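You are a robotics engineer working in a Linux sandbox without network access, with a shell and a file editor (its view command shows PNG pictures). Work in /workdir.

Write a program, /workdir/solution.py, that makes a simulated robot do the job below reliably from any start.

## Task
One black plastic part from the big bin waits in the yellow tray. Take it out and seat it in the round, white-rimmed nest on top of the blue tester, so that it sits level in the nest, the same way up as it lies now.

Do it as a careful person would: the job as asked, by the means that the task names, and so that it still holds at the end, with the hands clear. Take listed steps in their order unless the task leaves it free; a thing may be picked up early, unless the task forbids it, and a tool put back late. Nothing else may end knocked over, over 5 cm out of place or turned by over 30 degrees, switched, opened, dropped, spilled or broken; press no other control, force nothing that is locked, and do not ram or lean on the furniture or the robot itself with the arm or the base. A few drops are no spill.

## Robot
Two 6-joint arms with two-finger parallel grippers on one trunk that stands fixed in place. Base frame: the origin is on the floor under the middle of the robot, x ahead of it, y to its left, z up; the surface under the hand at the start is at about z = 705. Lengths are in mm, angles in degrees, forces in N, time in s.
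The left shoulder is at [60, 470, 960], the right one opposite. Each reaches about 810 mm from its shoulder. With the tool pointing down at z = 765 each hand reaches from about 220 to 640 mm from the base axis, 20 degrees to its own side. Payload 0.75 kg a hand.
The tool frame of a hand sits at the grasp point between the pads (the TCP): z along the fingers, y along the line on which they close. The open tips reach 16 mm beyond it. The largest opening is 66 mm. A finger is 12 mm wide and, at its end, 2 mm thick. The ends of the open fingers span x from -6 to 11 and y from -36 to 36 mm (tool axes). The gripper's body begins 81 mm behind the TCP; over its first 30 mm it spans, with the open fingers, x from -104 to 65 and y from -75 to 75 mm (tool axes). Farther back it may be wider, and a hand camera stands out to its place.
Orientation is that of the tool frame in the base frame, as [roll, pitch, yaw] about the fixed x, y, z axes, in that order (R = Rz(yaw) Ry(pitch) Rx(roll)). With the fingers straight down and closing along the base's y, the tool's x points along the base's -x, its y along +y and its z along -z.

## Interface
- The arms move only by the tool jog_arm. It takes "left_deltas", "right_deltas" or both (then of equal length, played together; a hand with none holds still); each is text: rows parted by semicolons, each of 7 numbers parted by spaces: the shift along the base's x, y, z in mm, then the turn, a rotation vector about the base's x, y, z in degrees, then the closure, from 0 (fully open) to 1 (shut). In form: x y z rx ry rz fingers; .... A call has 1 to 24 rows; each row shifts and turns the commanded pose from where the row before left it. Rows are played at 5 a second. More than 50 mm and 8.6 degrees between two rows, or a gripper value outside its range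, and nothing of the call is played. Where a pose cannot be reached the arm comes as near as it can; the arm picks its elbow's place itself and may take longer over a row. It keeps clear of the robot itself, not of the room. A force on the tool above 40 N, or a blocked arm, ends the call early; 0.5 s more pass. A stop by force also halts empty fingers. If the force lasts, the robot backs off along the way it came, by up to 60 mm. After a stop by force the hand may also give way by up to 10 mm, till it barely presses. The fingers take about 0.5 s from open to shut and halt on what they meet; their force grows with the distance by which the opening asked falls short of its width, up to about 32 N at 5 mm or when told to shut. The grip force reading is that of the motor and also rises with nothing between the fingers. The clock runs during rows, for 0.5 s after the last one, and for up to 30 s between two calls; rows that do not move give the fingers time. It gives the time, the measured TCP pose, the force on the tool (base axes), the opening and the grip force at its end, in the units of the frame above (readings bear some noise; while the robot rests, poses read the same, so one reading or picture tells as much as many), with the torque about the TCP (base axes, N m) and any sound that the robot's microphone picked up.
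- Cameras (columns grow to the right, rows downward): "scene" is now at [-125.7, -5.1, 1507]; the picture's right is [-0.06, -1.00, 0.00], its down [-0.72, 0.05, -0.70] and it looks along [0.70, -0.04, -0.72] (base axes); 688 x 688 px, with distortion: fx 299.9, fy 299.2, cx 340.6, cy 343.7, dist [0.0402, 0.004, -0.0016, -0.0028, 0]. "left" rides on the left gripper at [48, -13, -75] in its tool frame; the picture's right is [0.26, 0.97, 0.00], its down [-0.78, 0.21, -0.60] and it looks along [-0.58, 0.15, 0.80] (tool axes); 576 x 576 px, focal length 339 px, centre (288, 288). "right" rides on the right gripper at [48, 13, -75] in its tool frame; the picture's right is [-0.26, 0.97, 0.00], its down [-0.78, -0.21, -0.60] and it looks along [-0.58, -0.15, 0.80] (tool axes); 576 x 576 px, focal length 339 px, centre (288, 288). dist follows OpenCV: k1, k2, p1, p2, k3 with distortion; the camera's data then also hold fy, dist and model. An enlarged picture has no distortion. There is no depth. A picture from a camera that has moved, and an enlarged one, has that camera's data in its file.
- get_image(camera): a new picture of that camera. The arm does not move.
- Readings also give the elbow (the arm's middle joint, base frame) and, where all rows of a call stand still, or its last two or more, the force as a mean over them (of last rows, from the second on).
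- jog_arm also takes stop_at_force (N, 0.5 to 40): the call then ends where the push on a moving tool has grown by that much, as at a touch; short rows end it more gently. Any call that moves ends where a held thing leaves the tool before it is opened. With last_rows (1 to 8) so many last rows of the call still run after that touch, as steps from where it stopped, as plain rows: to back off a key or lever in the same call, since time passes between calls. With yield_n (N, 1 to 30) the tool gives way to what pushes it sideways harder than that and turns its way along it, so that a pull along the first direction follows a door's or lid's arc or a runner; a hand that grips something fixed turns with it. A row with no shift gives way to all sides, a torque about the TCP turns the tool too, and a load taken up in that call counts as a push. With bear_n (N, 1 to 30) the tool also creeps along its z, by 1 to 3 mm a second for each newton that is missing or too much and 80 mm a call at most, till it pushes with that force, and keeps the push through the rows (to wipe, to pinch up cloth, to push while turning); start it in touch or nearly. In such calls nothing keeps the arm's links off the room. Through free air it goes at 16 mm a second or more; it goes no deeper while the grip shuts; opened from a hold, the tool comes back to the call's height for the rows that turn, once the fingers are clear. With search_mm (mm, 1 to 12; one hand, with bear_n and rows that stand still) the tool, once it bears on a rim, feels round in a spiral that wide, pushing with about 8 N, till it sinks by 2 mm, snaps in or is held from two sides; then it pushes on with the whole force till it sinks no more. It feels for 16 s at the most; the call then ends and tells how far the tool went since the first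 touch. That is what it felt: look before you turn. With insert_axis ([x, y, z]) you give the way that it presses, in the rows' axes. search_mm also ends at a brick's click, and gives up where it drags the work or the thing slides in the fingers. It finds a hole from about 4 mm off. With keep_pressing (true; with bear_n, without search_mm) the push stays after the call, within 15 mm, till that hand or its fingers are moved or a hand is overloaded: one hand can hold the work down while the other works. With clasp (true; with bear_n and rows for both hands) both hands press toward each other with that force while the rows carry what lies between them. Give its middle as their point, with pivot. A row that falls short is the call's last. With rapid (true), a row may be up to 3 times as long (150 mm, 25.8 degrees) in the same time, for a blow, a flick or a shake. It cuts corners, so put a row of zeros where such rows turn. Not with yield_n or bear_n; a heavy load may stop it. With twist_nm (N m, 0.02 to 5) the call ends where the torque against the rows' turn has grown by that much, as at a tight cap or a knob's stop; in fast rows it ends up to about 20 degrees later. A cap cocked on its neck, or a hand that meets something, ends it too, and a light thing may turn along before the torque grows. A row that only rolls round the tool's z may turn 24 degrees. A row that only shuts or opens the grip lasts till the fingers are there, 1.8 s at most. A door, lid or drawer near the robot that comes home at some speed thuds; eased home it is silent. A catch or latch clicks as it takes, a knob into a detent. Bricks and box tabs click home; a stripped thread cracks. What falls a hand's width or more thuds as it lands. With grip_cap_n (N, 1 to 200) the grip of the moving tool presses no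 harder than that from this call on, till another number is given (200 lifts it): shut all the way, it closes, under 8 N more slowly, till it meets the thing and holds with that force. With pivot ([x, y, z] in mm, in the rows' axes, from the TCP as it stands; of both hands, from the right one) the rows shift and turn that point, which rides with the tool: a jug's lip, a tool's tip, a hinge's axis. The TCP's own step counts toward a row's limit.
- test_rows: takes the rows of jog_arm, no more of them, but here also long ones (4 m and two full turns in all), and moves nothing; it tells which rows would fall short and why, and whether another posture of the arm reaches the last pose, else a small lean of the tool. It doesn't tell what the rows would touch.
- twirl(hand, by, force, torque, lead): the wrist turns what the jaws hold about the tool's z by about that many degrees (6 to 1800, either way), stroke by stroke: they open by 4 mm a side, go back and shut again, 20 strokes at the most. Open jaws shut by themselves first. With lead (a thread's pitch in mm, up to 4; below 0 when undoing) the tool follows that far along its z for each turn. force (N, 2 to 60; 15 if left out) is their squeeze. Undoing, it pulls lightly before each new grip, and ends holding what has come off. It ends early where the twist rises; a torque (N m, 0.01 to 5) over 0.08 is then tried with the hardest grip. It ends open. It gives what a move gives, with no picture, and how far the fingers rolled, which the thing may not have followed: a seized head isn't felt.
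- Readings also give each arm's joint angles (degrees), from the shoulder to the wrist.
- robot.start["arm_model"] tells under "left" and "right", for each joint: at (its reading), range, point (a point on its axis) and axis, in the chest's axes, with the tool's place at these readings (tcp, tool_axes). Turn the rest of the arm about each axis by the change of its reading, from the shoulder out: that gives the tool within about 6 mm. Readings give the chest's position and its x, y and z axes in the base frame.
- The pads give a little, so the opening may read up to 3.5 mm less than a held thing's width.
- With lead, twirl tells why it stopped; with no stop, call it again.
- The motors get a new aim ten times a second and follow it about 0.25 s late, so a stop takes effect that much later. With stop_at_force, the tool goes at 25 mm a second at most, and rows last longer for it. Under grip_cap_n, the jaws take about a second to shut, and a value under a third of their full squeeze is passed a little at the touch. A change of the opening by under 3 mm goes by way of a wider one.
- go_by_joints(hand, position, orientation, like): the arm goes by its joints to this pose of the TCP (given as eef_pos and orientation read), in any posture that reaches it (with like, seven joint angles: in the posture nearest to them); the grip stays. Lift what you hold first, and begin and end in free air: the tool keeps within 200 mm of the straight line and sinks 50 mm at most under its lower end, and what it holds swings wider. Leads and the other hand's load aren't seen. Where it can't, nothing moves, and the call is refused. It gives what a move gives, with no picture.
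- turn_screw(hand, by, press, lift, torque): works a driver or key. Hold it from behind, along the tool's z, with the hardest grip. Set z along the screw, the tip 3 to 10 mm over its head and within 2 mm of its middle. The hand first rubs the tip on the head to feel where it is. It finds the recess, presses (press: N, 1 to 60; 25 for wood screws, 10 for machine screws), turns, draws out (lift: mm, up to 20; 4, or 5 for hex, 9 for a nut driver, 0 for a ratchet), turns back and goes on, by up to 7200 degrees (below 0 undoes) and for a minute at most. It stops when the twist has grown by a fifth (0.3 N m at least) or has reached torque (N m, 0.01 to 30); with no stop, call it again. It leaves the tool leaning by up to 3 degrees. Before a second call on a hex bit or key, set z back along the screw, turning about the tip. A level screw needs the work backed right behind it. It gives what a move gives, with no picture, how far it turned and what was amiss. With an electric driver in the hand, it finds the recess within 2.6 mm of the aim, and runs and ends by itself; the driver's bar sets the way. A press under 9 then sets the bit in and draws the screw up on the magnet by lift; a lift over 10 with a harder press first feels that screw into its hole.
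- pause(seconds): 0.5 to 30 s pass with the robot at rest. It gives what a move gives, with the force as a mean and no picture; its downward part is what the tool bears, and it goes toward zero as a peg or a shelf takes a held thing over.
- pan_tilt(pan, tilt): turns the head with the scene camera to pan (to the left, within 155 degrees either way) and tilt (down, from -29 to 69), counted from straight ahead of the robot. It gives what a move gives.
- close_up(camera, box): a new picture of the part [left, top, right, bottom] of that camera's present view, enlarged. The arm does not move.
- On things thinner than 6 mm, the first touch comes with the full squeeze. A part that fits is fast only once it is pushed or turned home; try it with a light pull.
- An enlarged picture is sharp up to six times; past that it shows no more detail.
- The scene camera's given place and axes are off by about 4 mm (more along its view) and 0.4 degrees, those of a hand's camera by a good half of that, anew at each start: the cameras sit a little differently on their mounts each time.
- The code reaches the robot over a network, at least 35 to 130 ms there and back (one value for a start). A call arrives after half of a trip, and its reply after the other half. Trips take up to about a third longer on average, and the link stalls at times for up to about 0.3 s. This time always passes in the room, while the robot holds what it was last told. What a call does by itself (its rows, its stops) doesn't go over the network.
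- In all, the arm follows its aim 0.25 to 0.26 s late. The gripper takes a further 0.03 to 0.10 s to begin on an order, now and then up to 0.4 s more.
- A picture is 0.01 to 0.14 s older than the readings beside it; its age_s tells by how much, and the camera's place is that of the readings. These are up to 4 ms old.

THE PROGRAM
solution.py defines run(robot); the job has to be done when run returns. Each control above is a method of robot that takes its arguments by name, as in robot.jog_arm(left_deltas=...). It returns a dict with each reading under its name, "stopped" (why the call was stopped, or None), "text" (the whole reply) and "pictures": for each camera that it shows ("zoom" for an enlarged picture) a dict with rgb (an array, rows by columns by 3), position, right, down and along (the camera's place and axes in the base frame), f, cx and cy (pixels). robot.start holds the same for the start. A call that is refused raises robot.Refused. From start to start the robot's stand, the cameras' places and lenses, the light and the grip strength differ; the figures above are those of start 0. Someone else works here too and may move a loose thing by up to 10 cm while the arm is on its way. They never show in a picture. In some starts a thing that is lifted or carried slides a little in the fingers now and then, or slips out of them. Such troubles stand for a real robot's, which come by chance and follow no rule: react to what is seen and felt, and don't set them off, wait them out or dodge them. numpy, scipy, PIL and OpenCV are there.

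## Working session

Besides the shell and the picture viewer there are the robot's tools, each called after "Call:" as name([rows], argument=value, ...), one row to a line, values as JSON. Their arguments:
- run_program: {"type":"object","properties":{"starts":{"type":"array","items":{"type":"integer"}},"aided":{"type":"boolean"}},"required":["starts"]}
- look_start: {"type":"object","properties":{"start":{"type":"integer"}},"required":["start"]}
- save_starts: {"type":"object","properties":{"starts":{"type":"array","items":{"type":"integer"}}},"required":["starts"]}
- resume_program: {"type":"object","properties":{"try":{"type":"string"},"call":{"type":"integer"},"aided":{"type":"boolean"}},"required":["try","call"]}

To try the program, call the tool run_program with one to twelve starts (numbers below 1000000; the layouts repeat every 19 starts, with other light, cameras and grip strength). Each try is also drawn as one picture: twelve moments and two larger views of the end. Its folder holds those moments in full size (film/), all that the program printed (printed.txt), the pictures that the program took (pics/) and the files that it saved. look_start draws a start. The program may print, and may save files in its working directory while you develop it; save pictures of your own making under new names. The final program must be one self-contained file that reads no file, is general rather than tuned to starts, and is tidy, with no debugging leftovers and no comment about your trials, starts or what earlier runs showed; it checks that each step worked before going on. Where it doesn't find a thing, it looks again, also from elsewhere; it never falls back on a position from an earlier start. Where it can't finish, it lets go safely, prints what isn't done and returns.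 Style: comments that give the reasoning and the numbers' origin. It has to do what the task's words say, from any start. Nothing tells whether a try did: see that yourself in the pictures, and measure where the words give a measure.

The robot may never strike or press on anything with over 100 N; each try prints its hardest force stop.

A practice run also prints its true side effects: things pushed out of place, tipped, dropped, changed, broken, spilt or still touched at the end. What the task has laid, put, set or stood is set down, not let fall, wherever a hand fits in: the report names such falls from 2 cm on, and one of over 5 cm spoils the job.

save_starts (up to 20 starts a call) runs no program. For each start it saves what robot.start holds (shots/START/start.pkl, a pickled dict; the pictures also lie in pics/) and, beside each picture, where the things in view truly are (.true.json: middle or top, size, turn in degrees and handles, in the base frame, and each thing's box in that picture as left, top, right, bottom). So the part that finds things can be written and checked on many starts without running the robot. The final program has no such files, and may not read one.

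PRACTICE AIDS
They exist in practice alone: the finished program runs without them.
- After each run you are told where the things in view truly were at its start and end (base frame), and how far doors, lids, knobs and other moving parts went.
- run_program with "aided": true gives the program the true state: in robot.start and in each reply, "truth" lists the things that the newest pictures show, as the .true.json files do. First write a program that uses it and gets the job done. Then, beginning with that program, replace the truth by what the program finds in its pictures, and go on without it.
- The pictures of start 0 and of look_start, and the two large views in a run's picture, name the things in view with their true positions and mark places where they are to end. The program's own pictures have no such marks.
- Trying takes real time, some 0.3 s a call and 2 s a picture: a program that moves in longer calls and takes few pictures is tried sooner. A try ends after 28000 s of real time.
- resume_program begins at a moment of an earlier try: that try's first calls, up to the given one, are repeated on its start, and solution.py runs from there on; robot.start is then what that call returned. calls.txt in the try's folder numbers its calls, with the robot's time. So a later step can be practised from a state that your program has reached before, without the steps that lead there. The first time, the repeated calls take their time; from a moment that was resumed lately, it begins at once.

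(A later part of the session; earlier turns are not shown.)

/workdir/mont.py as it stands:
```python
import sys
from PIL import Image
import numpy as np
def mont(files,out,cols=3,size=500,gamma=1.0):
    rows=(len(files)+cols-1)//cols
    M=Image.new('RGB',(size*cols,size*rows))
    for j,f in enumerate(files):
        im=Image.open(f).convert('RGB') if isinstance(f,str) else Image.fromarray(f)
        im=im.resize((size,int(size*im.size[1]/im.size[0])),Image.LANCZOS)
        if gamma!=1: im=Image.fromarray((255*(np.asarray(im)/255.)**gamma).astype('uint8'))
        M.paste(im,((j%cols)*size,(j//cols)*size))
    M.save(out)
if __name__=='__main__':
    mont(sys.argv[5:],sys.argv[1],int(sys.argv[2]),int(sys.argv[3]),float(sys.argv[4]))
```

Call:
run_program(starts=[0,1,2,3,4,5], aided=true)

```text
start 0: the program ran to its end; ended at 37 s after 45 calls; force stops 0; side effects: none; picture: runs/004_start0/film.png
truly, at the start (base frame, mm): black plastic part middle [340.0, -140.0, 729.0], turned -90.0 degrees; tester nest top [485.0, 55.0, 748.0], turned -90.0 degrees; yellow test button middle [485.0, 135.0, 752.0], slid to -0.0 (shut 0.0, open 4.0); tester air valve middle [488.0, 220.0, 758.0], turned to 0.0 degrees (shut 0.0, open 90.0); yellow tray middle [340.0, -140.0, 722.0], turned -90.0 degrees; parts scale tare button middle [452.0, -475.0, 724.0], slid to -0.0 (shut 0.0, open 2.0); parts scale middle [538.0, -420.0, 714.0], turned -90.0 degrees; green tray middle [540.0, 385.0, 722.0], turned -90.0 degrees
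truly, at the end (base frame, mm): black plastic part middle [486.0, 54.0, 768.0], turned -49.0 degrees; tester nest top [485.0, 55.0, 748.0], turned -90.0 degrees; parts scale tare button middle [452.0, -475.0, 724.0], slid to -0.0 (shut 0.0, open 2.0); tester air valve middle [488.0, 220.0, 758.0], turned to 0.0 degrees (shut 0.0, open 90.0); parts scale middle [538.0, -420.0, 714.0], turned -90.0 degrees; yellow test button middle [485.0, 135.0, 752.0], slid to -0.0 (shut 0.0, open 4.0); yellow tray middle [340.0, -140.0, 722.0], turned -90.0 degrees; green tray middle [540.0, 385.0, 722.0], turned -90.0 degrees; black plastic part middle [502.0, -598.0, 729.0], turned -70.0 degrees; black plastic part middle [500.0, -690.0, 729.0], turned -20.0 degrees; blue tray middle [540.0, -645.0, 722.0], turned -90.0 degrees
truly, parts that move: yellow test button slides from 0 (shut) to 4 (open) mm: -0 at the start, -0 to -0 on the way, -0 at the end; tester air valve turns from 0 (shut) to 90 (open) degrees: 0 at the start, 0 to 0 on the way, 0 at the end; parts scale tare button slides from 0 (shut) to 2 (open) mm: -0 at the start, -0 to -0 on the way, -0 at the end
int angles: [60.3, 63.5, 0.0, 47.9, 24.1, 43.7, -43.9]
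left_elbow: [206.1, 214.0, 1041.0]
right_
   TRUTH 23 [336.0, -140.0, 729.0] -93.0 0 tray [340.0, -140.0, 722.0] -90.0
left t 19.6 cmd [ 340.  -133.8  761.7] err [-0.1 -0.3  0.1] rot [-0.   1.4 -0.6] F [8.7, -14.6, 0.4] gap 4.9 32.1 J [60.2, 63.4, 0.0, 48.0, 24.5, 43.5, -44.3] None []
   TRUTH 25 [334.0, -135.0, 772.0] -93.0 2 tray [340.0, -140.0, 722.0] -90.0
left t 20.8 cmd [ 340.  -133.8  826.7] err [ -2.6   3.8 -22.4] rot [ 1.8  2.4 -0.6] F [-1.0, 1.9, -8.8] gap 4.9 32.1 J [60.2, 59.2, 0.0, 47.3, 21.9, 49.9, -40.4] None []
   TRUTH 27 [390.0, 46.0, 797.0] -49.0 1 tray [340.0, -140.0, 722.0] -90.0
left t 23.3 cmd [395.   55.  831.7] err [-0.2 -0.9 -3.8] rot [ 0.9  0.8 -0.7] F [11.1, -14.2, -7.2] gap 4.9 31.9 J [52.6, 29.9, 0.0, 99.6, -11.4, 20.3, 17.2] None []
   TRUTH 29 [481.0, 47.0, 810.0] -49.0 2 tray [340.0, -140.0, 722.0] -90.0
left t 25.0 cmd [482.9  57.1 828. ] err [ 0.2 -2.9 13.4] rot [-0.6 -0.1 -0.6] F [-15.4, 12.0, 1.9] gap 4.9 31.5 J [44.3, 37.0, 0.0, 83.8, 1.4, 26.7, -1.7] None []
   TRUTH 31 [487.0, 54.0, 795.0] -49.0 2 tray [340.0, -140.0, 722.0] -90.0
left t 26.1 cmd [486.9  65.1 808. ] err [ 2.5 -3.4 18.4] rot [-0.9 -0.4 -0.6] F [1.9, -3.0, 5.4] gap 4.9 31.9 J [43.1, 38.4, 0.0, 84.8, 3.1, 24.0, -4.1] None []
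   TRUTH 35 [486.0, 56.0, 789.0] -49.0 2 tray [340.0, -140.0, 722.0] -90.0
left t 27.3 cmd [484.9  66.1 803. ] err [ 3.6 -3.3 17.5] rot [-0.9 -0.4 -0.5] F [3.6, -2.0, 5.8] gap 4.9 31.7 J [43.1, 38.7, 0.0, 85.4, 3.1, 23.1, -4.2] None []
   TRUTH 37 [486.0, 54.0, 768.0] -49.0 1 tray [340.0, -140.0, 722.0] -90.0
left t 30.4 cmd [484.9  66.1 768. ] err [ 3.9 -5.1 31.2] rot [-1.4 -0.7 -0.3] F [-0.5, -0.9, -1.7] gap 4.9 31.9 J [43.3, 41.3, 0.0, 85.7, 3.5, 19.6, -4.2] stopped in row 12 (left hand): the force on the tool changed by as much as was asked; the commanded pose now lies on the row's line, as far along as the tool got []
   TRUTH 39 [486.0, 54.0, 768.0] -49.0 0 tray [340.0, -140.0, 722.0] -90.0
left t 32.1 cmd [488.8  61.  799.2] err [-0.3  0.  -0.1] rot [-1.5 -0.5 -0.3] F [-1.2, -1.4, -1.4] gap 25.9 0.0 J [43.2, 41.3, 0.0, 85.7, 3.8, 19.7, -4.4] None []
left t 33.4 cmd [488.8  61.  869.2] err [ -1.8   1.8 -17.1] rot [-0.   0.7 -0.5] F [-1.9, 1.4, -8.6] gap 25.9 0.0 J [43.2, 35.8, 0.0, 83.4, 2.6, 29.4, -3.4] None []
left t 36.5 cmd [290. 330. 980.] err [ 2.9 -3.   9.5] rot [-1.7 -0.9 -0.4] F [11.2, -7.1, 1.2] gap 25.9 0.2 J [22.2, -34.3, 0.0, 141.0, 18.9, 43.2, -32.7] None []

start 1: the program ran to its end; ended at 35 s after 45 calls; force stops 0; side effects: none; picture: runs/004_start1/film.png
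truly, at the start (base frame, mm): black plastic part middle [290.0, -40.0, 729.0], turned -90.0 degrees; tester nest top [435.0, 155.0, 748.0], turned -90.0 degrees; tester air valve middle [438.0, 320.0, 758.0], turned to 0.0 degrees (shut 0.0, open 90.0); yellow test button middle [435.0, 235.0, 752.0], slid to -0.0 (shut 0.0, open 4.0); green tray middle [490.0, 485.0, 722.0], turned -90.0 degrees; yellow tray middle [290.0, -40.0, 722.0], turned -90.0 degrees; parts scale middle [488.0, -320.0, 714.0], turned -90.0 degrees; parts scale tare button middle [402.0, -375.0, 724.0], slid to -0.0 (shut 0.0, open 2.0); yellow patch lead middle [783.0, 253.0, 709.0]
truly, at the end (base frame, mm): black plastic part middle [434.0, 157.0, 768.0], turned -37.0 degrees; tester nest top [435.0, 155.0, 748.0], turned -90.0 degrees; tester air valve middle [438.0, 320.0, 758.0], turned to 0.0 degrees (shut 0.0, open 90.0); parts scale tare button middle [402.0, -375.0, 724.0], slid to -0.0 (shut 0.0, open 2.0); yellow test button middle [435.0, 235.0, 752.0], slid to -0.0 (shut 0.0, open 4.0); black plastic part middle [452.0, -498.0, 729.0], turned -70.0 degrees; parts scale middle [488.0, -320.0, 714.0], turned -90.0 degrees; black plastic part middle [450.0, -590.0, 729.0], turned -20.0 degrees; black plastic part middle [526.0, -500.0, 729.0], turned 30.0 degrees; blue tray middle [490.0, -545.0, 722.0], turned -90.0 degrees; green tray middle [490.0, 485.0, 722.0], turned -90.0 degrees; cracked plastic part middle [525.0, -588.0, 729.0], turned -20.0 degrees
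truly, parts that move: tester air valve turns from 0 (shut) to 90 (open) degrees: 0 at the start, 0 to 0 on the way, 0 at the end; yellow test button slides from 0 (shut) to 4 (open) mm: -0 at the start, -0 to -0 on the way, -0 at the end; parts scale tare button slides from 0 (shut) to 2 (open) mm: -0 at the start, -0 to -0 on the way, -0 at the end
 tray [290.0, -40.0, 722.0] -90.0
left t 19.3 cmd [290.1 -32.2 758.3] err [-1.5  1.1  0.4] rot [-0.   1.1 -0.3] F [-4.8, 7.2, 0.4] gap 5.4 32.5 J [62.1, 45.7, 0.0, 80.8, 14.9, 39.1, -38.4] None []
   TRUTH 24 [290.0, -40.0, 729.0] -90.0 1 tray [290.0, -40.0, 722.0] -90.0
   TRUTH 25 [286.0, -35.0, 776.0] -90.0 3 tray [290.0, -40.0, 722.0] -90.0
left t 20.7 cmd [290.1 -32.2 823.3] err [ -4.2   5.1 -17.4] rot [ 1.7  2.2 -0.4] F [-2.8, 2.9, -9.3] gap 5.4 32.8 J [62.1, 40.5, 0.0, 79.9, 13.0, 46.9, -35.8] None []
   TRUTH 27 [351.0, 149.0, 795.0] -39.0 2 tray [290.0, -40.0, 722.0] -90.0
left t 23.1 cmd [345.  155.  828.3] err [-3.4 -2.9 -2.6] rot [ 0.4  0.7 -0.5] F [10.2, -12.3, -5.8] gap 5.4 33.4 J [49.7, 18.4, 0.0, 115.8, -5.3, 29.0, 13.4] None []
   TRUTH 29 [438.0, 150.0, 805.0] -39.0 1 tray [290.0, -40.0, 722.0] -90.0
left t 24.7 cmd [432.7 156.9 828. ] err [-4.4 -2.2  7.2] rot [-0.4  0.2 -0.1] F [-12.7, 9.8, 1.7] gap 5.4 33.2 J [40.5, 25.5, 0.0, 101.4, 0.5, 35.1, 0.0] None []
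   TRUTH 31 [440.0, 152.0, 789.0] -39.0 0 tray [290.0, -40.0, 722.0] -90.0
left t 25.7 cmd [429.7 161.9 808. ] err [ 0.1 -5.  11.7] rot [-0.7 -0.2 -0.1] F [2.6, -3.6, 5.3] gap 5.4 32.6 J [40.1, 27.1, 0.0, 102.4, 0.8, 31.9, -0.6] None []
   TRUTH 35 [434.0, 157.0, 782.0] -39.0 0 tray [290.0, -40.0, 722.0] -90.0
left t 26.9 cmd [424.7 164.9 803. ] err [-0.  -3.5  9.1] rot [-0.5  0.  -0.1] F [5.0, -4.3, 3.5] gap 5.4 33.3 J [40.1, 27.1, 0.0, 104.2, 0.8, 30.4, -0.6] None []
   TRUTH 37 [437.0, 155.0, 768.0] -39.0 0 tray [290.0, -40.0, 722.0] -90.0
left t 29.4 cmd [424.7 164.9 768. ] err [ 2.  -4.9 30.4] rot [-0.9 -0.5  0. ] F [2.4, -1.6, 0.7] gap 5.4 32.7 J [40.1, 29.0, 0.0, 104.5, 0.8, 27.5, -0.6] stopped in row 9 (left hand): the force on the tool changed by as much as was asked; the commanded pose now lies on the row's line, as far along as the tool got []
   TRUTH 39 [436.0, 156.0, 768.0] -39.0 0 tray [290.0, -40.0, 722.0] -90.0
left t 31.0 cmd [426.7 160.  798.4] err [-0.4  0.5 -0.1] rot [-0.9 -0.4 -0. ] F [-0.9, 0.3, -0.6] gap 26.2 0.2 J [40.0, 28.9, 0.0, 104.5, 0.9, 27.7, -0.7] None []
   TRUTH 41 [434.0, 157.0, 768.0] -37.0 0 tray [290.0, -40.0, 722.0] -90.0
left t 32.2 cmd [426.7 160.  868.4] err [ -3.7   3.  -13.5] rot [ 0.1  1.1 -0.1] F [-2.3, 0.2, -9.8] gap 26.2 0.1 J [40.0, 22.3, 0.0, 101.9, 0.9, 38.7, -0.7] None []
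left t 34.7 cmd [290. 330. 980.] err [ 4.  -3.5  4.9] rot [-1.2 -0.3  0. ] F [11.1, -6.2, 2.2] gap 26.2 0.1 J [28.3, -26.0, 0.0, 131.8, 5.3, 55.7, -13.9] None []

start 2: the program ran to its end; ended at 31 s after 37 calls; force stops 0; side effects: none; picture: runs/004_start2/film.png
truly, at the start (base frame, mm): black plastic part middle [340.0, -90.0, 729.0], turned -90.0 degrees; tester nest top [485.0, 105.0, 748.0], turned -90.0 degrees; yellow test button middle [485.0, 185.0, 752.0], slid to -0.0 (shut 0.0, open 4.0); tester air valve middle [488.0, 270.0, 758.0], turned to 0.0 degrees (shut 0.0, open 90.0); yellow tray middle [340.0, -90.0, 722.0], turned -90.0 degrees; green tray middle [540.0, 435.0, 722.0], turned -90.0 degrees; parts scale tare button middle [452.0, -425.0, 724.0], slid to -0.0 (shut 0.0, open 2.0); parts scale middle [538.0, -370.0, 714.0], turned -90.0 degrees
truly, at the end (base frame, mm): black plastic part middle [361.0, 19.0, 725.0], turned -64.0 degrees; tester nest top [485.0, 105.0, 748.0], turned -90.0 degrees; parts scale tare button middle [452.0, -425.0, 724.0], slid to -0.0 (shut 0.0, open 2.0); tester air valve middle [488.0, 270.0, 758.0], turned to 0.0 degrees (shut 0.0, open 90.0); yellow test button middle [485.0, 185.0, 752.0], slid to -0.0 (shut 0.0, open 4.0); black plastic part middle [502.0, -548.0, 729.0], turned -70.0 degrees; parts scale middle [538.0, -370.0, 714.0], turned -90.0 degrees; black plastic part middle [500.0, -640.0, 729.0], turned -20.0 degrees; green tray middle [540.0, 435.0, 722.0], turned -90.0 degrees; black plastic part middle [576.0, -550.0, 729.0], turned 30.0 degrees; yellow tray middle [340.0, -94.0, 722.0], turned -91.0 degrees; blue tray middle [540.0, -595.0, 722.0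], turned -90.0 degrees
truly, parts that move: yellow test button slides from 0 (shut) to 4 (open) mm: -0 at the start, -0 to -0 on the way, -0 at the end; tester air valve turns from 0 (shut) to 90 (open) degrees: 0 at the start, 0 to 0 on the way, 0 at the end; parts scale tare button slides from 0 (shut) to 2 (open) mm: -0 at the start, -0 to -0 on the way, -0 at the end
, -35.6] None []
left t 15.1 cmd [340. -87. 774.] err [-0.1  6.5  0.2] rot [ 0.5  1.4 -0.1] F [-10.1, 20.1, 4.8] gap 26.0 0.0 J [59.9, 57.9, 0.0, 52.5, 12.0, 55.6, -35.6] None []
left t 17.4 cmd [340. -87. 745.] err [-1.9  7.5 10.3] rot [ 0.9  1.7 -0.2] F [-8.6, 15.3, -0.1] gap 26.0 0.0 J [60.0, 59.9, 0.0, 52.3, 12.2, 54.5, -36.0] stopped in row 9 (left hand): the force on the tool changed by as much as was asked; the commanded pose now lies on the row's line, as far along as the tool got []
time_s: 17.4
left_eef_pos: [338.1, -79.5, 755.3]
left_orientation: [-178.2, 17.1, 90.3]
left_force: [-8.6, 15.3, -0.1]
left_torque: [-0.28, -0.18, 0.09]
left_finger_gap: 26.0
left_grasp_force: 0.0
left_joint angles: [60.0, 59.9, 0.0, 52.3, 12.2, 54.5, -36.0]
left_elbow: [205.0, 220.1, 1059.0]
right_
   TRUTH 23 [334.0, -90.0, 729.0] -88.0 1 tray [340.0, -90.0, 722.0] -90.0
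left t 19.3 cmd [338.1 -79.5 755.3] err [ 0.  -0.2  0.3] rot [ 0.9  1.7 -0.2] F [-1.5, 2.6, 0.1] gap 5.2 32.7 J [60.0, 59.8, 0.0, 52.2, 12.3, 54.5, -36.0] None []
   TRUTH 25 [331.0, -87.0, 777.0] -88.0 1 tray [340.0, -90.0, 722.0] -90.0
left t 20.5 cmd [338.1 -79.5 820.3] err [ -2.6   1.6 -16.5] rot [ 2.2  2.7 -0.4] F [-2.2, 4.3, -7.8] gap 5.2 32.5 J [60.0, 55.8, 0.0, 50.4, 11.6, 61.9, -34.4] None []
   TRUTH 27 [391.0, 91.0, 793.0] -40.0 1 tray [340.0, -90.0, 722.0] -90.0
left t 22.9 cmd [395.  105.  825.3] err [-2.5 -4.9 -2.1] rot [ 0.7  1.4 -0.6] F [12.0, -13.1, -6.0] gap 4.8 33.4 J [48.8, 29.4, 0.0, 96.8, -2.9, 37.5, 9.6] None []
   TRUTH 29 [366.0, 23.0, 732.0] -57.0 147 tray [340.0, -94.0, 722.0] -91.0
left t 24.6 cmd [482.7 107.  828. ] err [-16.3  -5.4   2.3] rot [ 0.1  1.2 -0.5] F [15.3, -12.3, -3.2] gap 0.0 25.5 J [42.0, 36.6, 0.0, 82.1, 0.5, 44.3, 0.7] stopped in row 5 (left hand): the held thing left the tool; the commanded pose is now the measured one []
   TRUTH 30 [365.0, 22.0, 729.0] -61.0 165 tray [340.0, -94.0, 722.0] -91.0
   TRUTH 31 [361.0, 19.0, 725.0] -64.0 180 tray [340.0, -94.0, 722.0] -91.0
left t 27.1 cmd [482.7 107.  828. ] err [-15.9  -4.7   2.1] rot [ 0.4  1.  -0.6] F [-3.0, 3.7, -1.2] gap 26.0 0.0 J [42.1, 36.6, 0.0, 82.1, 0.2, 44.3, 0.8] None []
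left t 28.3 cmd [482.7 107.  898. ] err [-17.7  -5.3  -4.4] rot [ 0.4  1.6 -0.6] F [-2.2, 1.6, -8.9] gap 26.0 0.2 J [42.1, 31.5, 0.0, 77.9, 0.5, 54.1, 0.8] None []
left t 30.9 cmd [290. 330. 980.] err [-11.6  -9.7  20.4] rot [-1.3 -0.1 -0.6] F [8.2, -7.8, 3.0] gap 26.0 0.0 J [31.5, -28.8, 0.0, 130.8, 4.6, 59.6, -11.4] None []

start 3: the program ran to its end; ended at 35 s after 45 calls; force stops 0; side effects: none; picture: runs/004_start3/film.png
truly, at the start (base frame, mm): black plastic part middle [390.0, -90.0, 729.0], turned -90.0 degrees; tester nest top [535.0, 105.0, 748.0], turned -90.0 degrees; yellow tray middle [390.0, -90.0, 722.0], turned -90.0 degrees; yellow test button middle [535.0, 185.0, 752.0], slid to -0.0 (shut 0.0, open 4.0); tester air valve middle [538.0, 270.0, 758.0], turned to 0.0 degrees (shut 0.0, open 90.0); green tray middle [590.0, 435.0, 722.0], turned -90.0 degrees; parts scale tare button middle [502.0, -425.0, 724.0], slid to -0.0 (shut 0.0, open 2.0)
truly, at the end (base frame, mm): black plastic part middle [538.0, 105.0, 768.0], turned -39.0 degrees; tester nest top [535.0, 105.0, 748.0], turned -90.0 degrees; parts scale tare button middle [502.0, -425.0, 724.0], slid to -0.0 (shut 0.0, open 2.0); tester air valve middle [538.0, 270.0, 758.0], turned to 0.0 degrees (shut 0.0, open 90.0); yellow test button middle [535.0, 185.0, 752.0], slid to -0.0 (shut 0.0, open 4.0); black plastic part middle [552.0, -548.0, 729.0], turned -70.0 degrees; parts scale middle [588.0, -370.0, 714.0], turned -90.0 degrees; green tray middle [590.0, 435.0, 722.0], turned -90.0 degrees; yellow tray middle [390.0, -90.0, 722.0], turned -90.0 degrees; black plastic part middle [550.0, -640.0, 729.0], turned -20.0 degrees; black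 plastic part middle [626.0, -550.0, 729.0], turned 30.0 degrees
truly, parts that move: yellow test button slides from 0 (shut) to 4 (open) mm: -0 at the start, -0 to -0 on the way, -0 at the end; tester air valve turns from 0 (shut) to 90 (open) degrees: 0 at the start, 0 to 0 on the way, 0 at the end; parts scale tare button slides from 0 (shut) to 2 (open) mm: -0 at the start, -0 to -0 on the way, -0 at the end
p_force: 0.1
left_joint angles: [54.6, 61.1, 0.0, 48.9, 20.3, 50.4, -45.7]
left_elbow: [229.1, 232.1, 1053.0]
right_
   TRUTH 23 [386.0, -90.0, 729.0] -91.0 0 tray [390.0, -90.0, 722.0] -90.0
left t 18.7 cmd [389.2 -85.2 770.7] err [ 0.2 -0.2  0.3] rot [-0.2  0.8 -0.2] F [-6.5, 9.1, 0.5] gap 4.8 33.1 J [54.6, 61.1, 0.0, 48.9, 20.3, 50.5, -45.7] None []
   TRUTH 25 [385.0, -87.0, 771.0] -91.0 1 tray [390.0, -90.0, 722.0] -90.0
left t 19.9 cmd [389.2 -85.2 835.7] err [ -1.2   1.2 -22.9] rot [ 1.5  2.  -0.3] F [-0.4, -0.2, -8.9] gap 4.8 33.3 J [54.6, 58.4, 0.0, 45.5, 18.4, 58.2, -42.6] None []
   TRUTH 27 [447.0, 97.0, 796.0] -39.0 3 tray [390.0, -90.0, 722.0] -90.0
left t 22.4 cmd [445.  105.  840.7] err [-0.8 -1.5 -7.5] rot [ 1.   1.  -0.2] F [13.8, -13.3, -5.8] gap 4.8 33.5 J [44.8, 30.5, 0.0, 94.7, -6.2, 30.5, 11.6] None []
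   TRUTH 28 [447.0, 98.0, 796.0] -39.0 3 tray [390.0, -90.0, 722.0] -90.0
   TRUTH 29 [535.0, 95.0, 800.0] -39.0 4 tray [390.0, -90.0, 722.0] -90.0
left t 24.1 cmd [532.6 106.8 828. ] err [-0.5 -5.4 10.3] rot [-0.4 -0.6 -0. ] F [-15.7, 11.6, 2.5] gap 4.8 33.0 J [38.1, 40.5, 0.0, 75.7, -0.5, 37.1, 0.8] None []
   TRUTH 31 [536.0, 102.0, 785.0] -39.0 4 tray [390.0, -90.0, 722.0] -90.0
left t 25.2 cmd [532.6 116.8 808. ] err [ 0.5 -7.  14.6] rot [-0.5 -0.8 -0. ] F [2.4, -2.8, 5.4] gap 4.8 33.5 J [37.3, 41.1, 0.0, 78.1, 0.1, 33.8, -0.5] None []
   TRUTH 35 [535.0, 105.0, 780.0] -39.0 4 tray [390.0, -90.0, 722.0] -90.0
left t 26.5 cmd [531.6 119.8 803. ] err [ 1.5 -7.1 14.6] rot [-0.6 -0.9 -0. ] F [2.5, -2.9, 6.5] gap 4.8 32.9 J [37.0, 41.2, 0.0, 79.0, 0.4, 32.7, -0.9] None []
   TRUTH 37 [538.0, 105.0, 768.0] -39.0 0 tray [390.0, -90.0, 722.0] -90.0
left t 29.0 cmd [531.6 119.8 768. ] err [ 5.3 -6.2 38.3] rot [-1.3 -1.8  0.1] F [8.5, -5.0, 1.9] gap 4.8 32.7 J [36.7, 42.4, 0.0, 79.5, 0.6, 29.8, -1.2] stopped in row 9 (left hand): the force on the tool changed by as much as was asked; the commanded pose now lies on the row's line, as far along as the tool got []
left t 30.7 cmd [536.9 113.6 806.3] err [-0.6 -0.1  0. ] rot [-1.3 -1.6  0.1] F [-2.1, 0.6, -0.7] gap 26.8 0.0 J [36.7, 42.4, 0.0, 79.5, 0.8, 30.0, -1.4] None []
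left t 32.0 cmd [536.9 113.6 876.3] err [ -1.4  -0.2 -16.5] rot [-0.3 -0.   0.2] F [0.7, 1.3, -8.9] gap 26.8 0.0 J [36.7, 38.0, 0.0, 75.7, 0.7, 40.2, -1.1] None []
left t 34.9 cmd [290. 330. 980.] err [ 2.8 -6.3  9. ] rot [-1.7 -2.   0. ] F [10.5, -8.3, 1.1] gap 26.8 0.0 J [29.2, -32.0, 0.0, 137.8, 5.7, 46.1, -11.3] None []

start 4: the program ran to its end; ended at 31 s after 37 calls; force stops 0; side effects: none; picture: runs/004_start4/film.png
truly, at the start (base frame, mm): black plastic part middle [340.0, -140.0, 729.0], turned -90.0 degrees; tester nest top [485.0, 55.0, 748.0], turned -90.0 degrees; yellow tray middle [340.0, -140.0, 722.0], turned -90.0 degrees; yellow test button middle [485.0, 135.0, 752.0], slid to -0.0 (shut 0.0, open 4.0); tester air valve middle [488.0, 220.0, 758.0], turned to 0.0 degrees (shut 0.0, open 90.0)
truly, at the end (base frame, mm): black plastic part middle [331.0, -139.0, 729.0], turned -87.0 degrees; tester nest top [485.0, 55.0, 748.0], turned -90.0 degrees; parts scale tare button middle [452.0, -475.0, 724.0], slid to -0.0 (shut 0.0, open 2.0); tester air valve middle [488.0, 220.0, 758.0], turned to 0.0 degrees (shut 0.0, open 90.0); parts scale middle [538.0, -420.0, 714.0], turned -90.0 degrees; yellow test button middle [485.0, 135.0, 752.0], slid to -0.0 (shut 0.0, open 4.0); yellow tray middle [340.0, -140.0, 722.0], turned -90.0 degrees; black plastic part middle [502.0, -598.0, 729.0], turned -70.0 degrees; green tray middle [540.0, 385.0, 722.0], turned -90.0 degrees; black plastic part middle [576.0, -600.0, 729.0], turned 30.0 degrees; black plastic part middle [500.0, -690.0, 729.0], turned -20.0 degrees; blue tray middle [540.0, -645.0, 722.0], turned -90.0 degrees
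truly, parts that move: yellow test button slides from 0 (shut) to 4 (open) mm: -0 at the start, -0 to -0 on the way, -0 at the end; tester air valve turns from 0 (shut) to 90 (open) degrees: 0 at the start, 0 to 0 on the way, 0 at the end; parts scale tare button slides from 0 (shut) to 2 (open) mm: -0 at the start, -0 to -0 on the way, -0 at the end
7.6, 8.7, 1.8] gap 25.8 0.1 J [44.9, 7.7, 0.0, 118.1, 38.9, 38.7, -72.8] None []
left t 13.6 cmd [ 340. -110.  849.] err [-0.1  2.7 -0.3] rot [ 0.3  1.4 -0.5] F [-12.1, 19.7, 0.8] gap 25.8 0.0 J [58.9, 49.2, 0.0, 58.7, 23.5, 47.4, -43.5] None []
left t 14.9 cmd [ 340. -137.  789.] err [-2.4  4.1 -2.2] rot [ 0.6  1.6 -0.7] F [-11.1, 21.5, 4.8] gap 25.8 0.0 J [60.4, 60.5, 0.0, 48.6, 23.1, 46.1, -42.3] None []
left t 15.9 cmd [ 340. -137.  774.] err [-1.9  3.5 -0.5] rot [ 0.4  1.4 -0.5] F [-4.5, 8.5, 6.2] gap 25.8 0.1 J [60.4, 61.9, 0.0, 48.6, 23.6, 44.5, -43.2] None []
left t 17.7 cmd [ 340. -137.  745.] err [-2.6  4.7 19.3] rot [ 0.7  1.5 -0.6] F [3.4, -6.9, -2.7] gap 25.8 0.1 J [60.4, 62.8, 0.0, 48.6, 23.8, 44.1, -43.5] stopped in row 5 (left hand): the force on the tool changed by as much as was asked; the commanded pose now lies on the row's line, as far along as the tool got []
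time_s: 17.7
left_eef_pos: [337.4, -132.3, 764.3]
left_orientation: [-178.2, 31.3, 90.3]
left_force: [3.4, -6.9, -2.7]
left_torque: [-0.22, -0.08, 0.09]
left_finger_gap: 25.8
left_grasp_force: 0.1
left_joint angles: [60.4, 62.8, 0.0, 48.6, 23.8, 44.1, -43.5]
left_elbow: [204.9, 214.1, 1043.9]
right_
   TRUTH 23 [332.0, -140.0, 729.0] -87.0 0 tray [340.0, -140.0, 722.0] -90.0
left t 19.6 cmd [ 337.4 -132.3  764.3] err [0.1 0.8 0.5] rot [ 0.9  1.5 -0.5] F [2.5, -2.9, -2.5] gap 0.0 25.2 J [60.4, 62.7, 0.0, 48.6, 23.6, 44.3, -43.2] None []
   TRUTH 25 [331.0, -139.0, 729.0] -87.0 0 tray [340.0, -140.0, 722.0] -90.0
left t 20.8 cmd [ 337.4 -132.3  829.3] err [ -1.7   3.7 -20.1] rot [ 2.6  2.5 -0.7] F [0.9, -0.7, -7.7] gap 0.0 26.2 J [60.4, 58.7, 0.0, 47.2, 21.1, 51.2, -39.6] None []
left t 23.3 cmd [395.   55.  834.3] err [-3.  -1.2 -3.1] rot [ 1.1  2.2 -0.7] F [10.2, -14.0, -7.2] gap 0.0 25.6 J [52.6, 29.5, 0.0, 99.1, -8.2, 22.0, 14.4] None []
left t 25.0 cmd [482.9  57.1 828. ] err [-1.3 -2.3 15. ] rot [-0.5  1.1 -0.6] F [-12.4, 11.5, 2.3] gap 0.0 25.8 J [44.1, 37.0, 0.0, 83.3, 3.0, 28.2, -2.9] None []
left t 26.6 cmd [482.9  57.1 828. ] err [-0.5 -1.8 14.5] rot [-0.5  1.  -0.6] F [-7.0, 6.1, 3.0] gap 25.8 0.1 J [44.0, 37.0, 0.0, 83.2, 2.8, 28.2, -2.7] None []
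left t 27.9 cmd [482.9  57.1 898. ] err [ -2.9  -0.1 -13.3] rot [ 1.2  2.7 -0.9] F [0.3, -0.7, -9.1] gap 25.8 0.0 J [44.0, 33.7, 0.0, 79.4, 2.4, 37.7, -2.4] None []
left t 30.7 cmd [290. 330. 980.] err [ 3.5 -6.  15.8] rot [-0.6  1.2 -0.8] F [10.9, -7.0, 1.6] gap 25.8 0.1 J [23.1, -33.0, 0.0, 138.1, 17.0, 46.8, -30.2] None []

start 5: the program ran to its end; ended at 35 s after 45 calls; force stops 0; side effects: none; picture: runs/004_start5/film.png
truly, at the start (base frame, mm): black plastic part middle [290.0, -40.0, 729.0], turned -90.0 degrees; tester nest top [435.0, 155.0, 748.0], turned -90.0 degrees; yellow test button middle [435.0, 235.0, 752.0], slid to -0.0 (shut 0.0, open 4.0); tester air valve middle [438.0, 320.0, 758.0], turned to 0.0 degrees (shut 0.0, open 90.0); yellow tray middle [290.0, -40.0, 722.0], turned -90.0 degrees; green tray middle [490.0, 485.0, 722.0], turned -90.0 degrees; parts scale middle [488.0, -320.0, 714.0], turned -90.0 degrees; parts scale tare button middle [402.0, -375.0, 724.0], slid to -0.0 (shut 0.0, open 2.0)
truly, at the end (base frame, mm): black plastic part middle [438.0, 154.0, 768.0], turned -36.0 degrees; tester nest top [435.0, 155.0, 748.0], turned -90.0 degrees; tester air valve middle [438.0, 320.0, 758.0], turned to 0.0 degrees (shut 0.0, open 90.0); parts scale tare button middle [402.0, -375.0, 724.0], slid to -0.0 (shut 0.0, open 2.0); yellow test button middle [435.0, 235.0, 752.0], slid to -0.0 (shut 0.0, open 4.0); black plastic part middle [452.0, -498.0, 729.0], turned -70.0 degrees; parts scale middle [488.0, -320.0, 714.0], turned -90.0 degrees; black plastic part middle [450.0, -590.0, 729.0], turned -20.0 degrees; black plastic part middle [526.0, -500.0, 729.0], turned 30.0 degrees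; blue tray middle [490.0, -545.0, 722.0], turned -90.0 degrees; green tray middle [490.0, 485.0, 722.0], turned -90.0 degrees; cracked plastic part middle [525.0, -588.0, 729.0], turned -20.0 degrees
truly, parts that move: yellow test button slides from 0 (shut) to 4 (open) mm: -0 at the start, -0 to -0 on the way, -0 at the end; tester air valve turns from 0 (shut) to 90 (open) degrees: 0 at the start, 0 to 0 on the way, 0 at the end; parts scale tare button slides from 0 (shut) to 2 (open) mm: -0 at the start, -0 to -0 on the way, -0 at the end
]
left_torque: [-0.33, -0.12, 0.12]
left_finger_gap: 26.0
left_grasp_force: 0.1
left_joint angles: [62.1, 45.5, 0.0, 80.3, 14.6, 39.7, -37.9]
left_elbow: [180.1, 243.9, 1128.0]
right_e
   TRUTH 23 [287.0, -40.0, 729.0] -87.0 0 tray [290.0, -40.0, 722.0] -90.0
left t 19.0 cmd [289.3 -32.1 761.7] err [-0.3  0.3 -0.1] rot [0.3 1.1 0. ] F [4.6, -6.6, -0.6] gap 4.8 27.8 J [62.2, 45.5, 0.0, 80.4, 14.4, 39.8, -37.6] None []
   TRUTH 25 [283.0, -34.0, 780.0] -87.0 2 tray [290.0, -40.0, 722.0] -90.0
left t 20.3 cmd [289.3 -32.1 826.7] err [ -3.4   5.1 -13.9] rot [ 1.8  2.  -0.1] F [0.1, 0.5, -9.8] gap 5.1 28.0 J [62.2, 39.8, 0.0, 79.7, 12.5, 47.7, -35.0] None []
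   TRUTH 27 [344.0, 147.0, 798.0] -37.0 2 tray [290.0, -40.0, 722.0] -90.0
left t 22.7 cmd [345.  155.  831.7] err [-3.4 -2.5 -0.1] rot [ 0.8  1.1 -0.2] F [9.5, -11.9, -6.9] gap 5.1 27.7 J [49.7, 17.8, 0.0, 115.2, -5.1, 30.7, 13.4] None []
   TRUTH 29 [433.0, 149.0, 804.0] -37.0 0 tray [290.0, -40.0, 722.0] -90.0
left t 24.4 cmd [432.7 156.9 828. ] err [-3.1 -2.7  9.9] rot [-0.5  0.  -0.2] F [-12.0, 9.5, 1.5] gap 5.1 27.5 J [40.4, 25.3, 0.0, 101.1, 0.5, 35.3, -0.1] None []
   TRUTH 31 [437.0, 153.0, 788.0] -37.0 1 tray [290.0, -40.0, 722.0] -90.0
left t 25.5 cmd [434.7 162.9 808. ] err [-1.2 -4.5 13.9] rot [-0.7 -0.1 -0.3] F [1.0, -1.6, 4.7] gap 5.1 27.4 J [39.5, 27.1, 0.0, 101.9, 1.4, 32.6, -1.9] None []
   TRUTH 35 [436.0, 155.0, 784.0] -37.0 1 tray [290.0, -40.0, 722.0] -90.0
left t 26.8 cmd [432.7 164.9 803. ] err [-0.1 -5.1 14.4] rot [-0.8 -0.  -0.3] F [2.1, -2.2, 5.7] gap 5.1 27.8 J [39.4, 27.4, 0.0, 102.4, 1.6, 31.7, -2.1] None []
   TRUTH 37 [438.0, 154.0, 768.0] -36.0 0 tray [290.0, -40.0, 722.0] -90.0
left t 29.6 cmd [432.7 164.9 768. ] err [ 1.  -5.8 33.7] rot [-1.2 -0.6 -0.1] F [0.2, 0.6, 1.6] gap 4.8 28.0 J [39.4, 29.3, 0.0, 103.0, 1.7, 28.6, -2.0] stopped in row 10 (left hand): the force on the tool changed by as much as was asked; the commanded pose now lies on the row's line, as far along as the tool got []
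left t 31.2 cmd [433.7 159.1 801.7] err [-0.4 -0.3  0. ] rot [-1.3 -0.4 -0.1] F [-1.6, -0.3, -1.8] gap 26.0 0.1 J [39.4, 29.3, 0.0, 103.0, 2.1, 28.7, -2.4] None []
left t 32.5 cmd [433.7 159.1 871.7] err [ -3.7   2.4 -12.8] rot [-0.1  1.  -0.1] F [-0.7, 1.5, -8.5] gap 26.0 0.1 J [39.4, 22.8, 0.0, 100.3, 1.6, 39.6, -1.7] None []
left t 35.0 cmd [290. 330. 980.] err [ 3.9 -3.1  3. ] rot [-1.3 -0.4 -0.2] F [10.5, -7.1, -0.3] gap 26.0 0.1 J [28.1, -25.9, 0.0, 132.2, 5.6, 55.3, -14.5] None []
```

```bash
cd /workdir; D=runs/004_start2/pics; ls $D/*.png | tr '\n' ' '; python3 mont.py pics/m.png 4 450 0.6 $(ls $D/*_left.png $D/*_zoom.png | sort | tail -n 12)
```

```text
runs/004_start2/pics/000_left.png runs/004_start2/pics/000_right.png runs/004_start2/pics/000_scene.png runs/004_start2/pics/003_scene.png runs/004_start2/pics/004_zoom.png runs/004_start2/pics/005_scene.png runs/004_start2/pics/006_zoom.png runs/004_start2/pics/007_right.png runs/004_start2/pics/009_right.png runs/004_start2/pics/010_left.png runs/004_start2/pics/012_left.png runs/004_start2/pics/015_left.png runs/004_start2/pics/017_left.png runs/004_start2/pics/019_left.png runs/004_start2/pics/021_left.png runs/004_start2/pics/024_left.png runs/004_start2/pics/026_left.png runs/004_start2/pics/028_left.png runs/004_start2/pics/031_left.png runs/004_start2/pics/033_left.png runs/004_start2/pics/035_left.png runs/004_start2/pics/038_left.png runs/004_start2/pics/040_scene.png runs/004_start2/pics/041_zoom.png 
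```

View /workdir/pics/m.png

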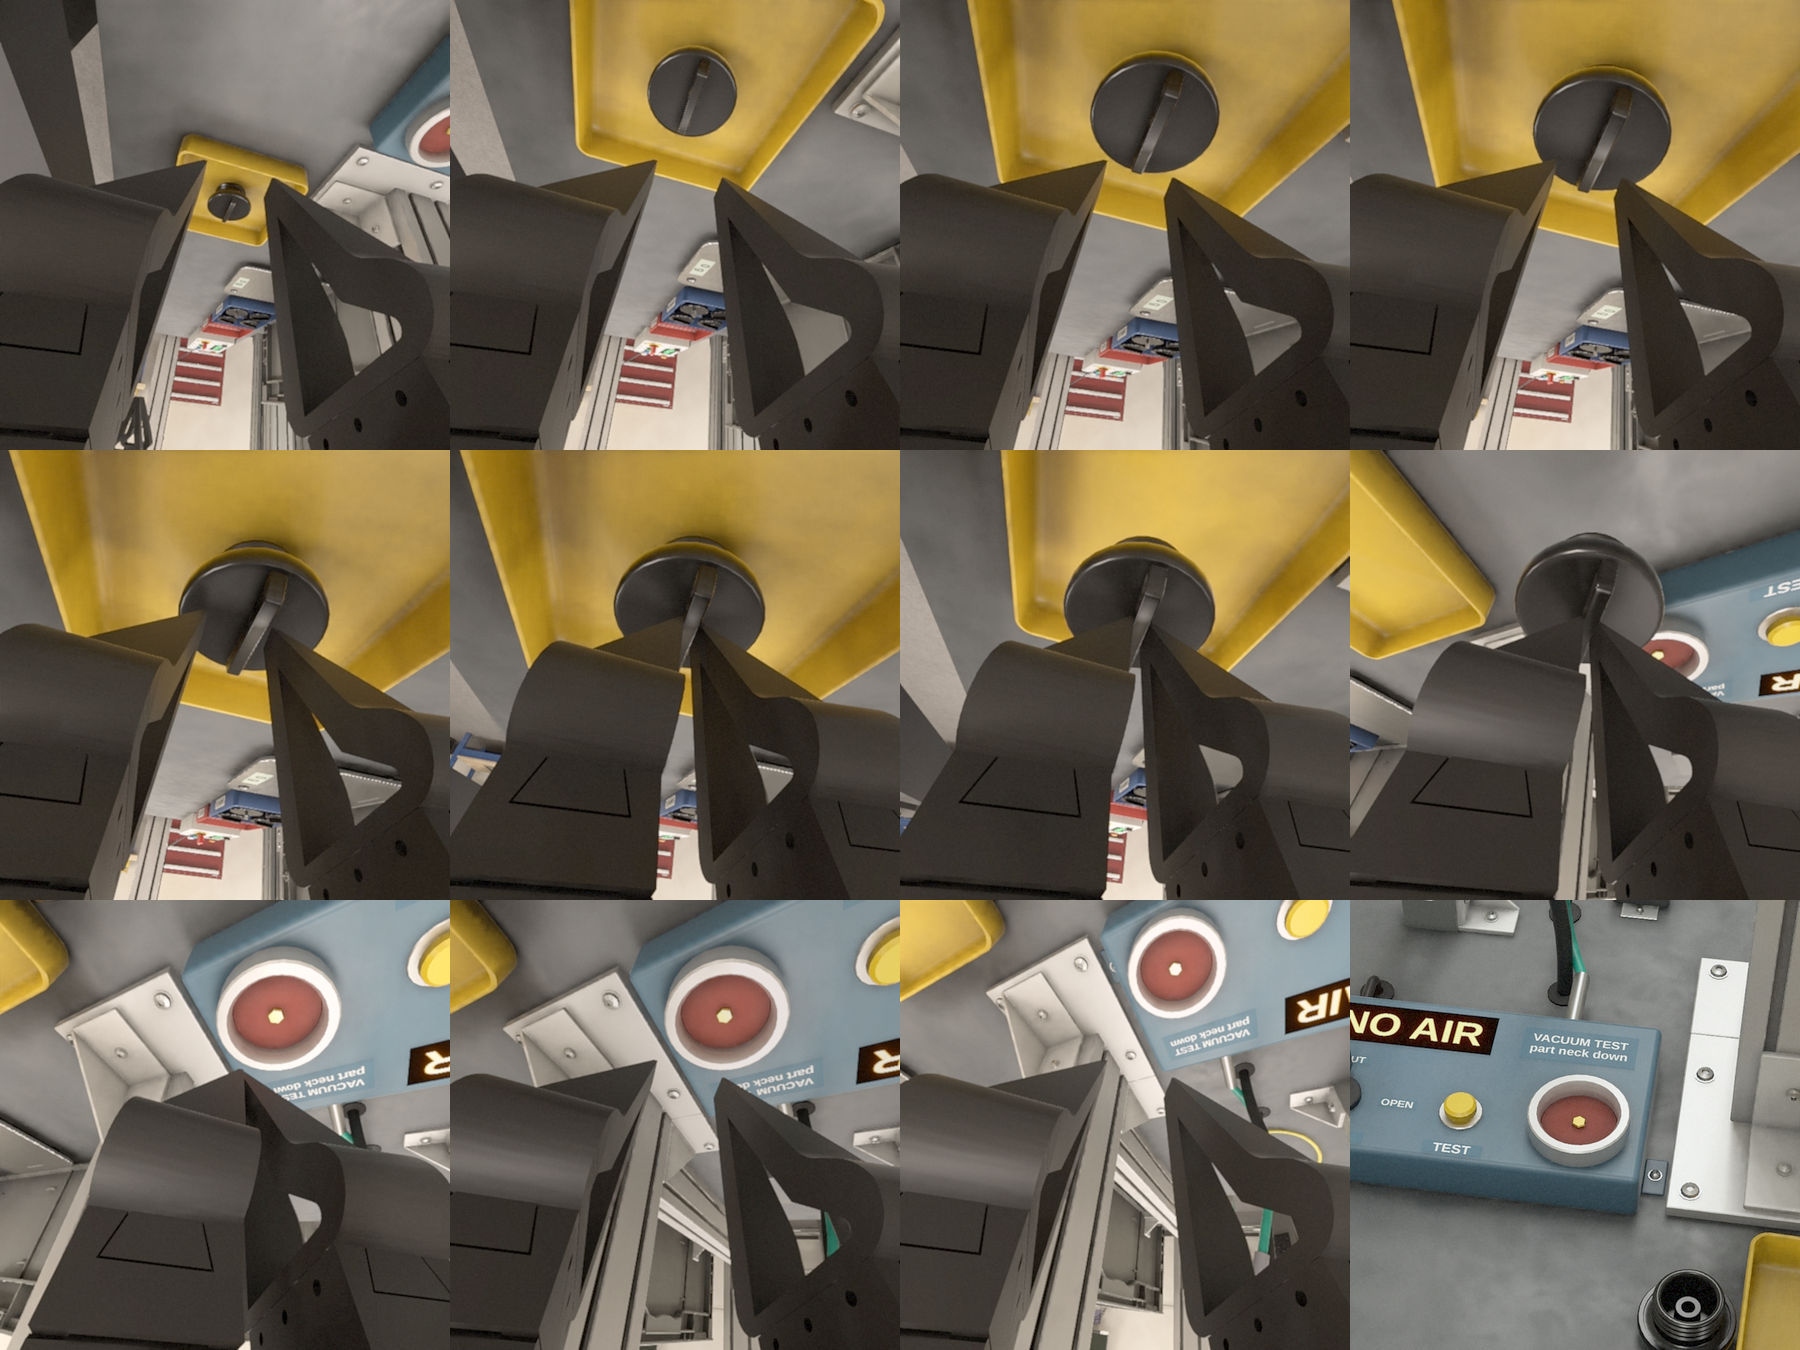

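```bash
cd /workdir; python3 mont.py pics/m.png 4 440 0.6 runs/004_start{1,4}/pics/{007_right,009_right,010_left,012_left}.png; python3 - <<'EOF'
from PIL import Image, ImageDraw
import numpy as np
M=Image.open('/workdir/pics/m.png')
out=Image.new('RGB',(1760,880+576));out.paste(M,(0,0))
for j,f in enumerate(['004_start2/pics/000_left','004_start2/pics/015_left','004_start2/pics/028_left']):
    im=Image.open(f'/workdir/runs/{f}.png').convert('RGB');im=Image.fromarray((255*(np.asarray(im)/255.)**0.5).astype('uint8'))
    d=ImageDraw.Draw(im)
    for x in range(0,576,50):
        for y in range(0,576,50): d.ellipse([x-1,y-1,x+1,y+1],fill=(0,255,255))
    out.paste(im,(j*580,880))
out.save('/workdir/pics/m.png')
EOF
```

```text
(no output)
```

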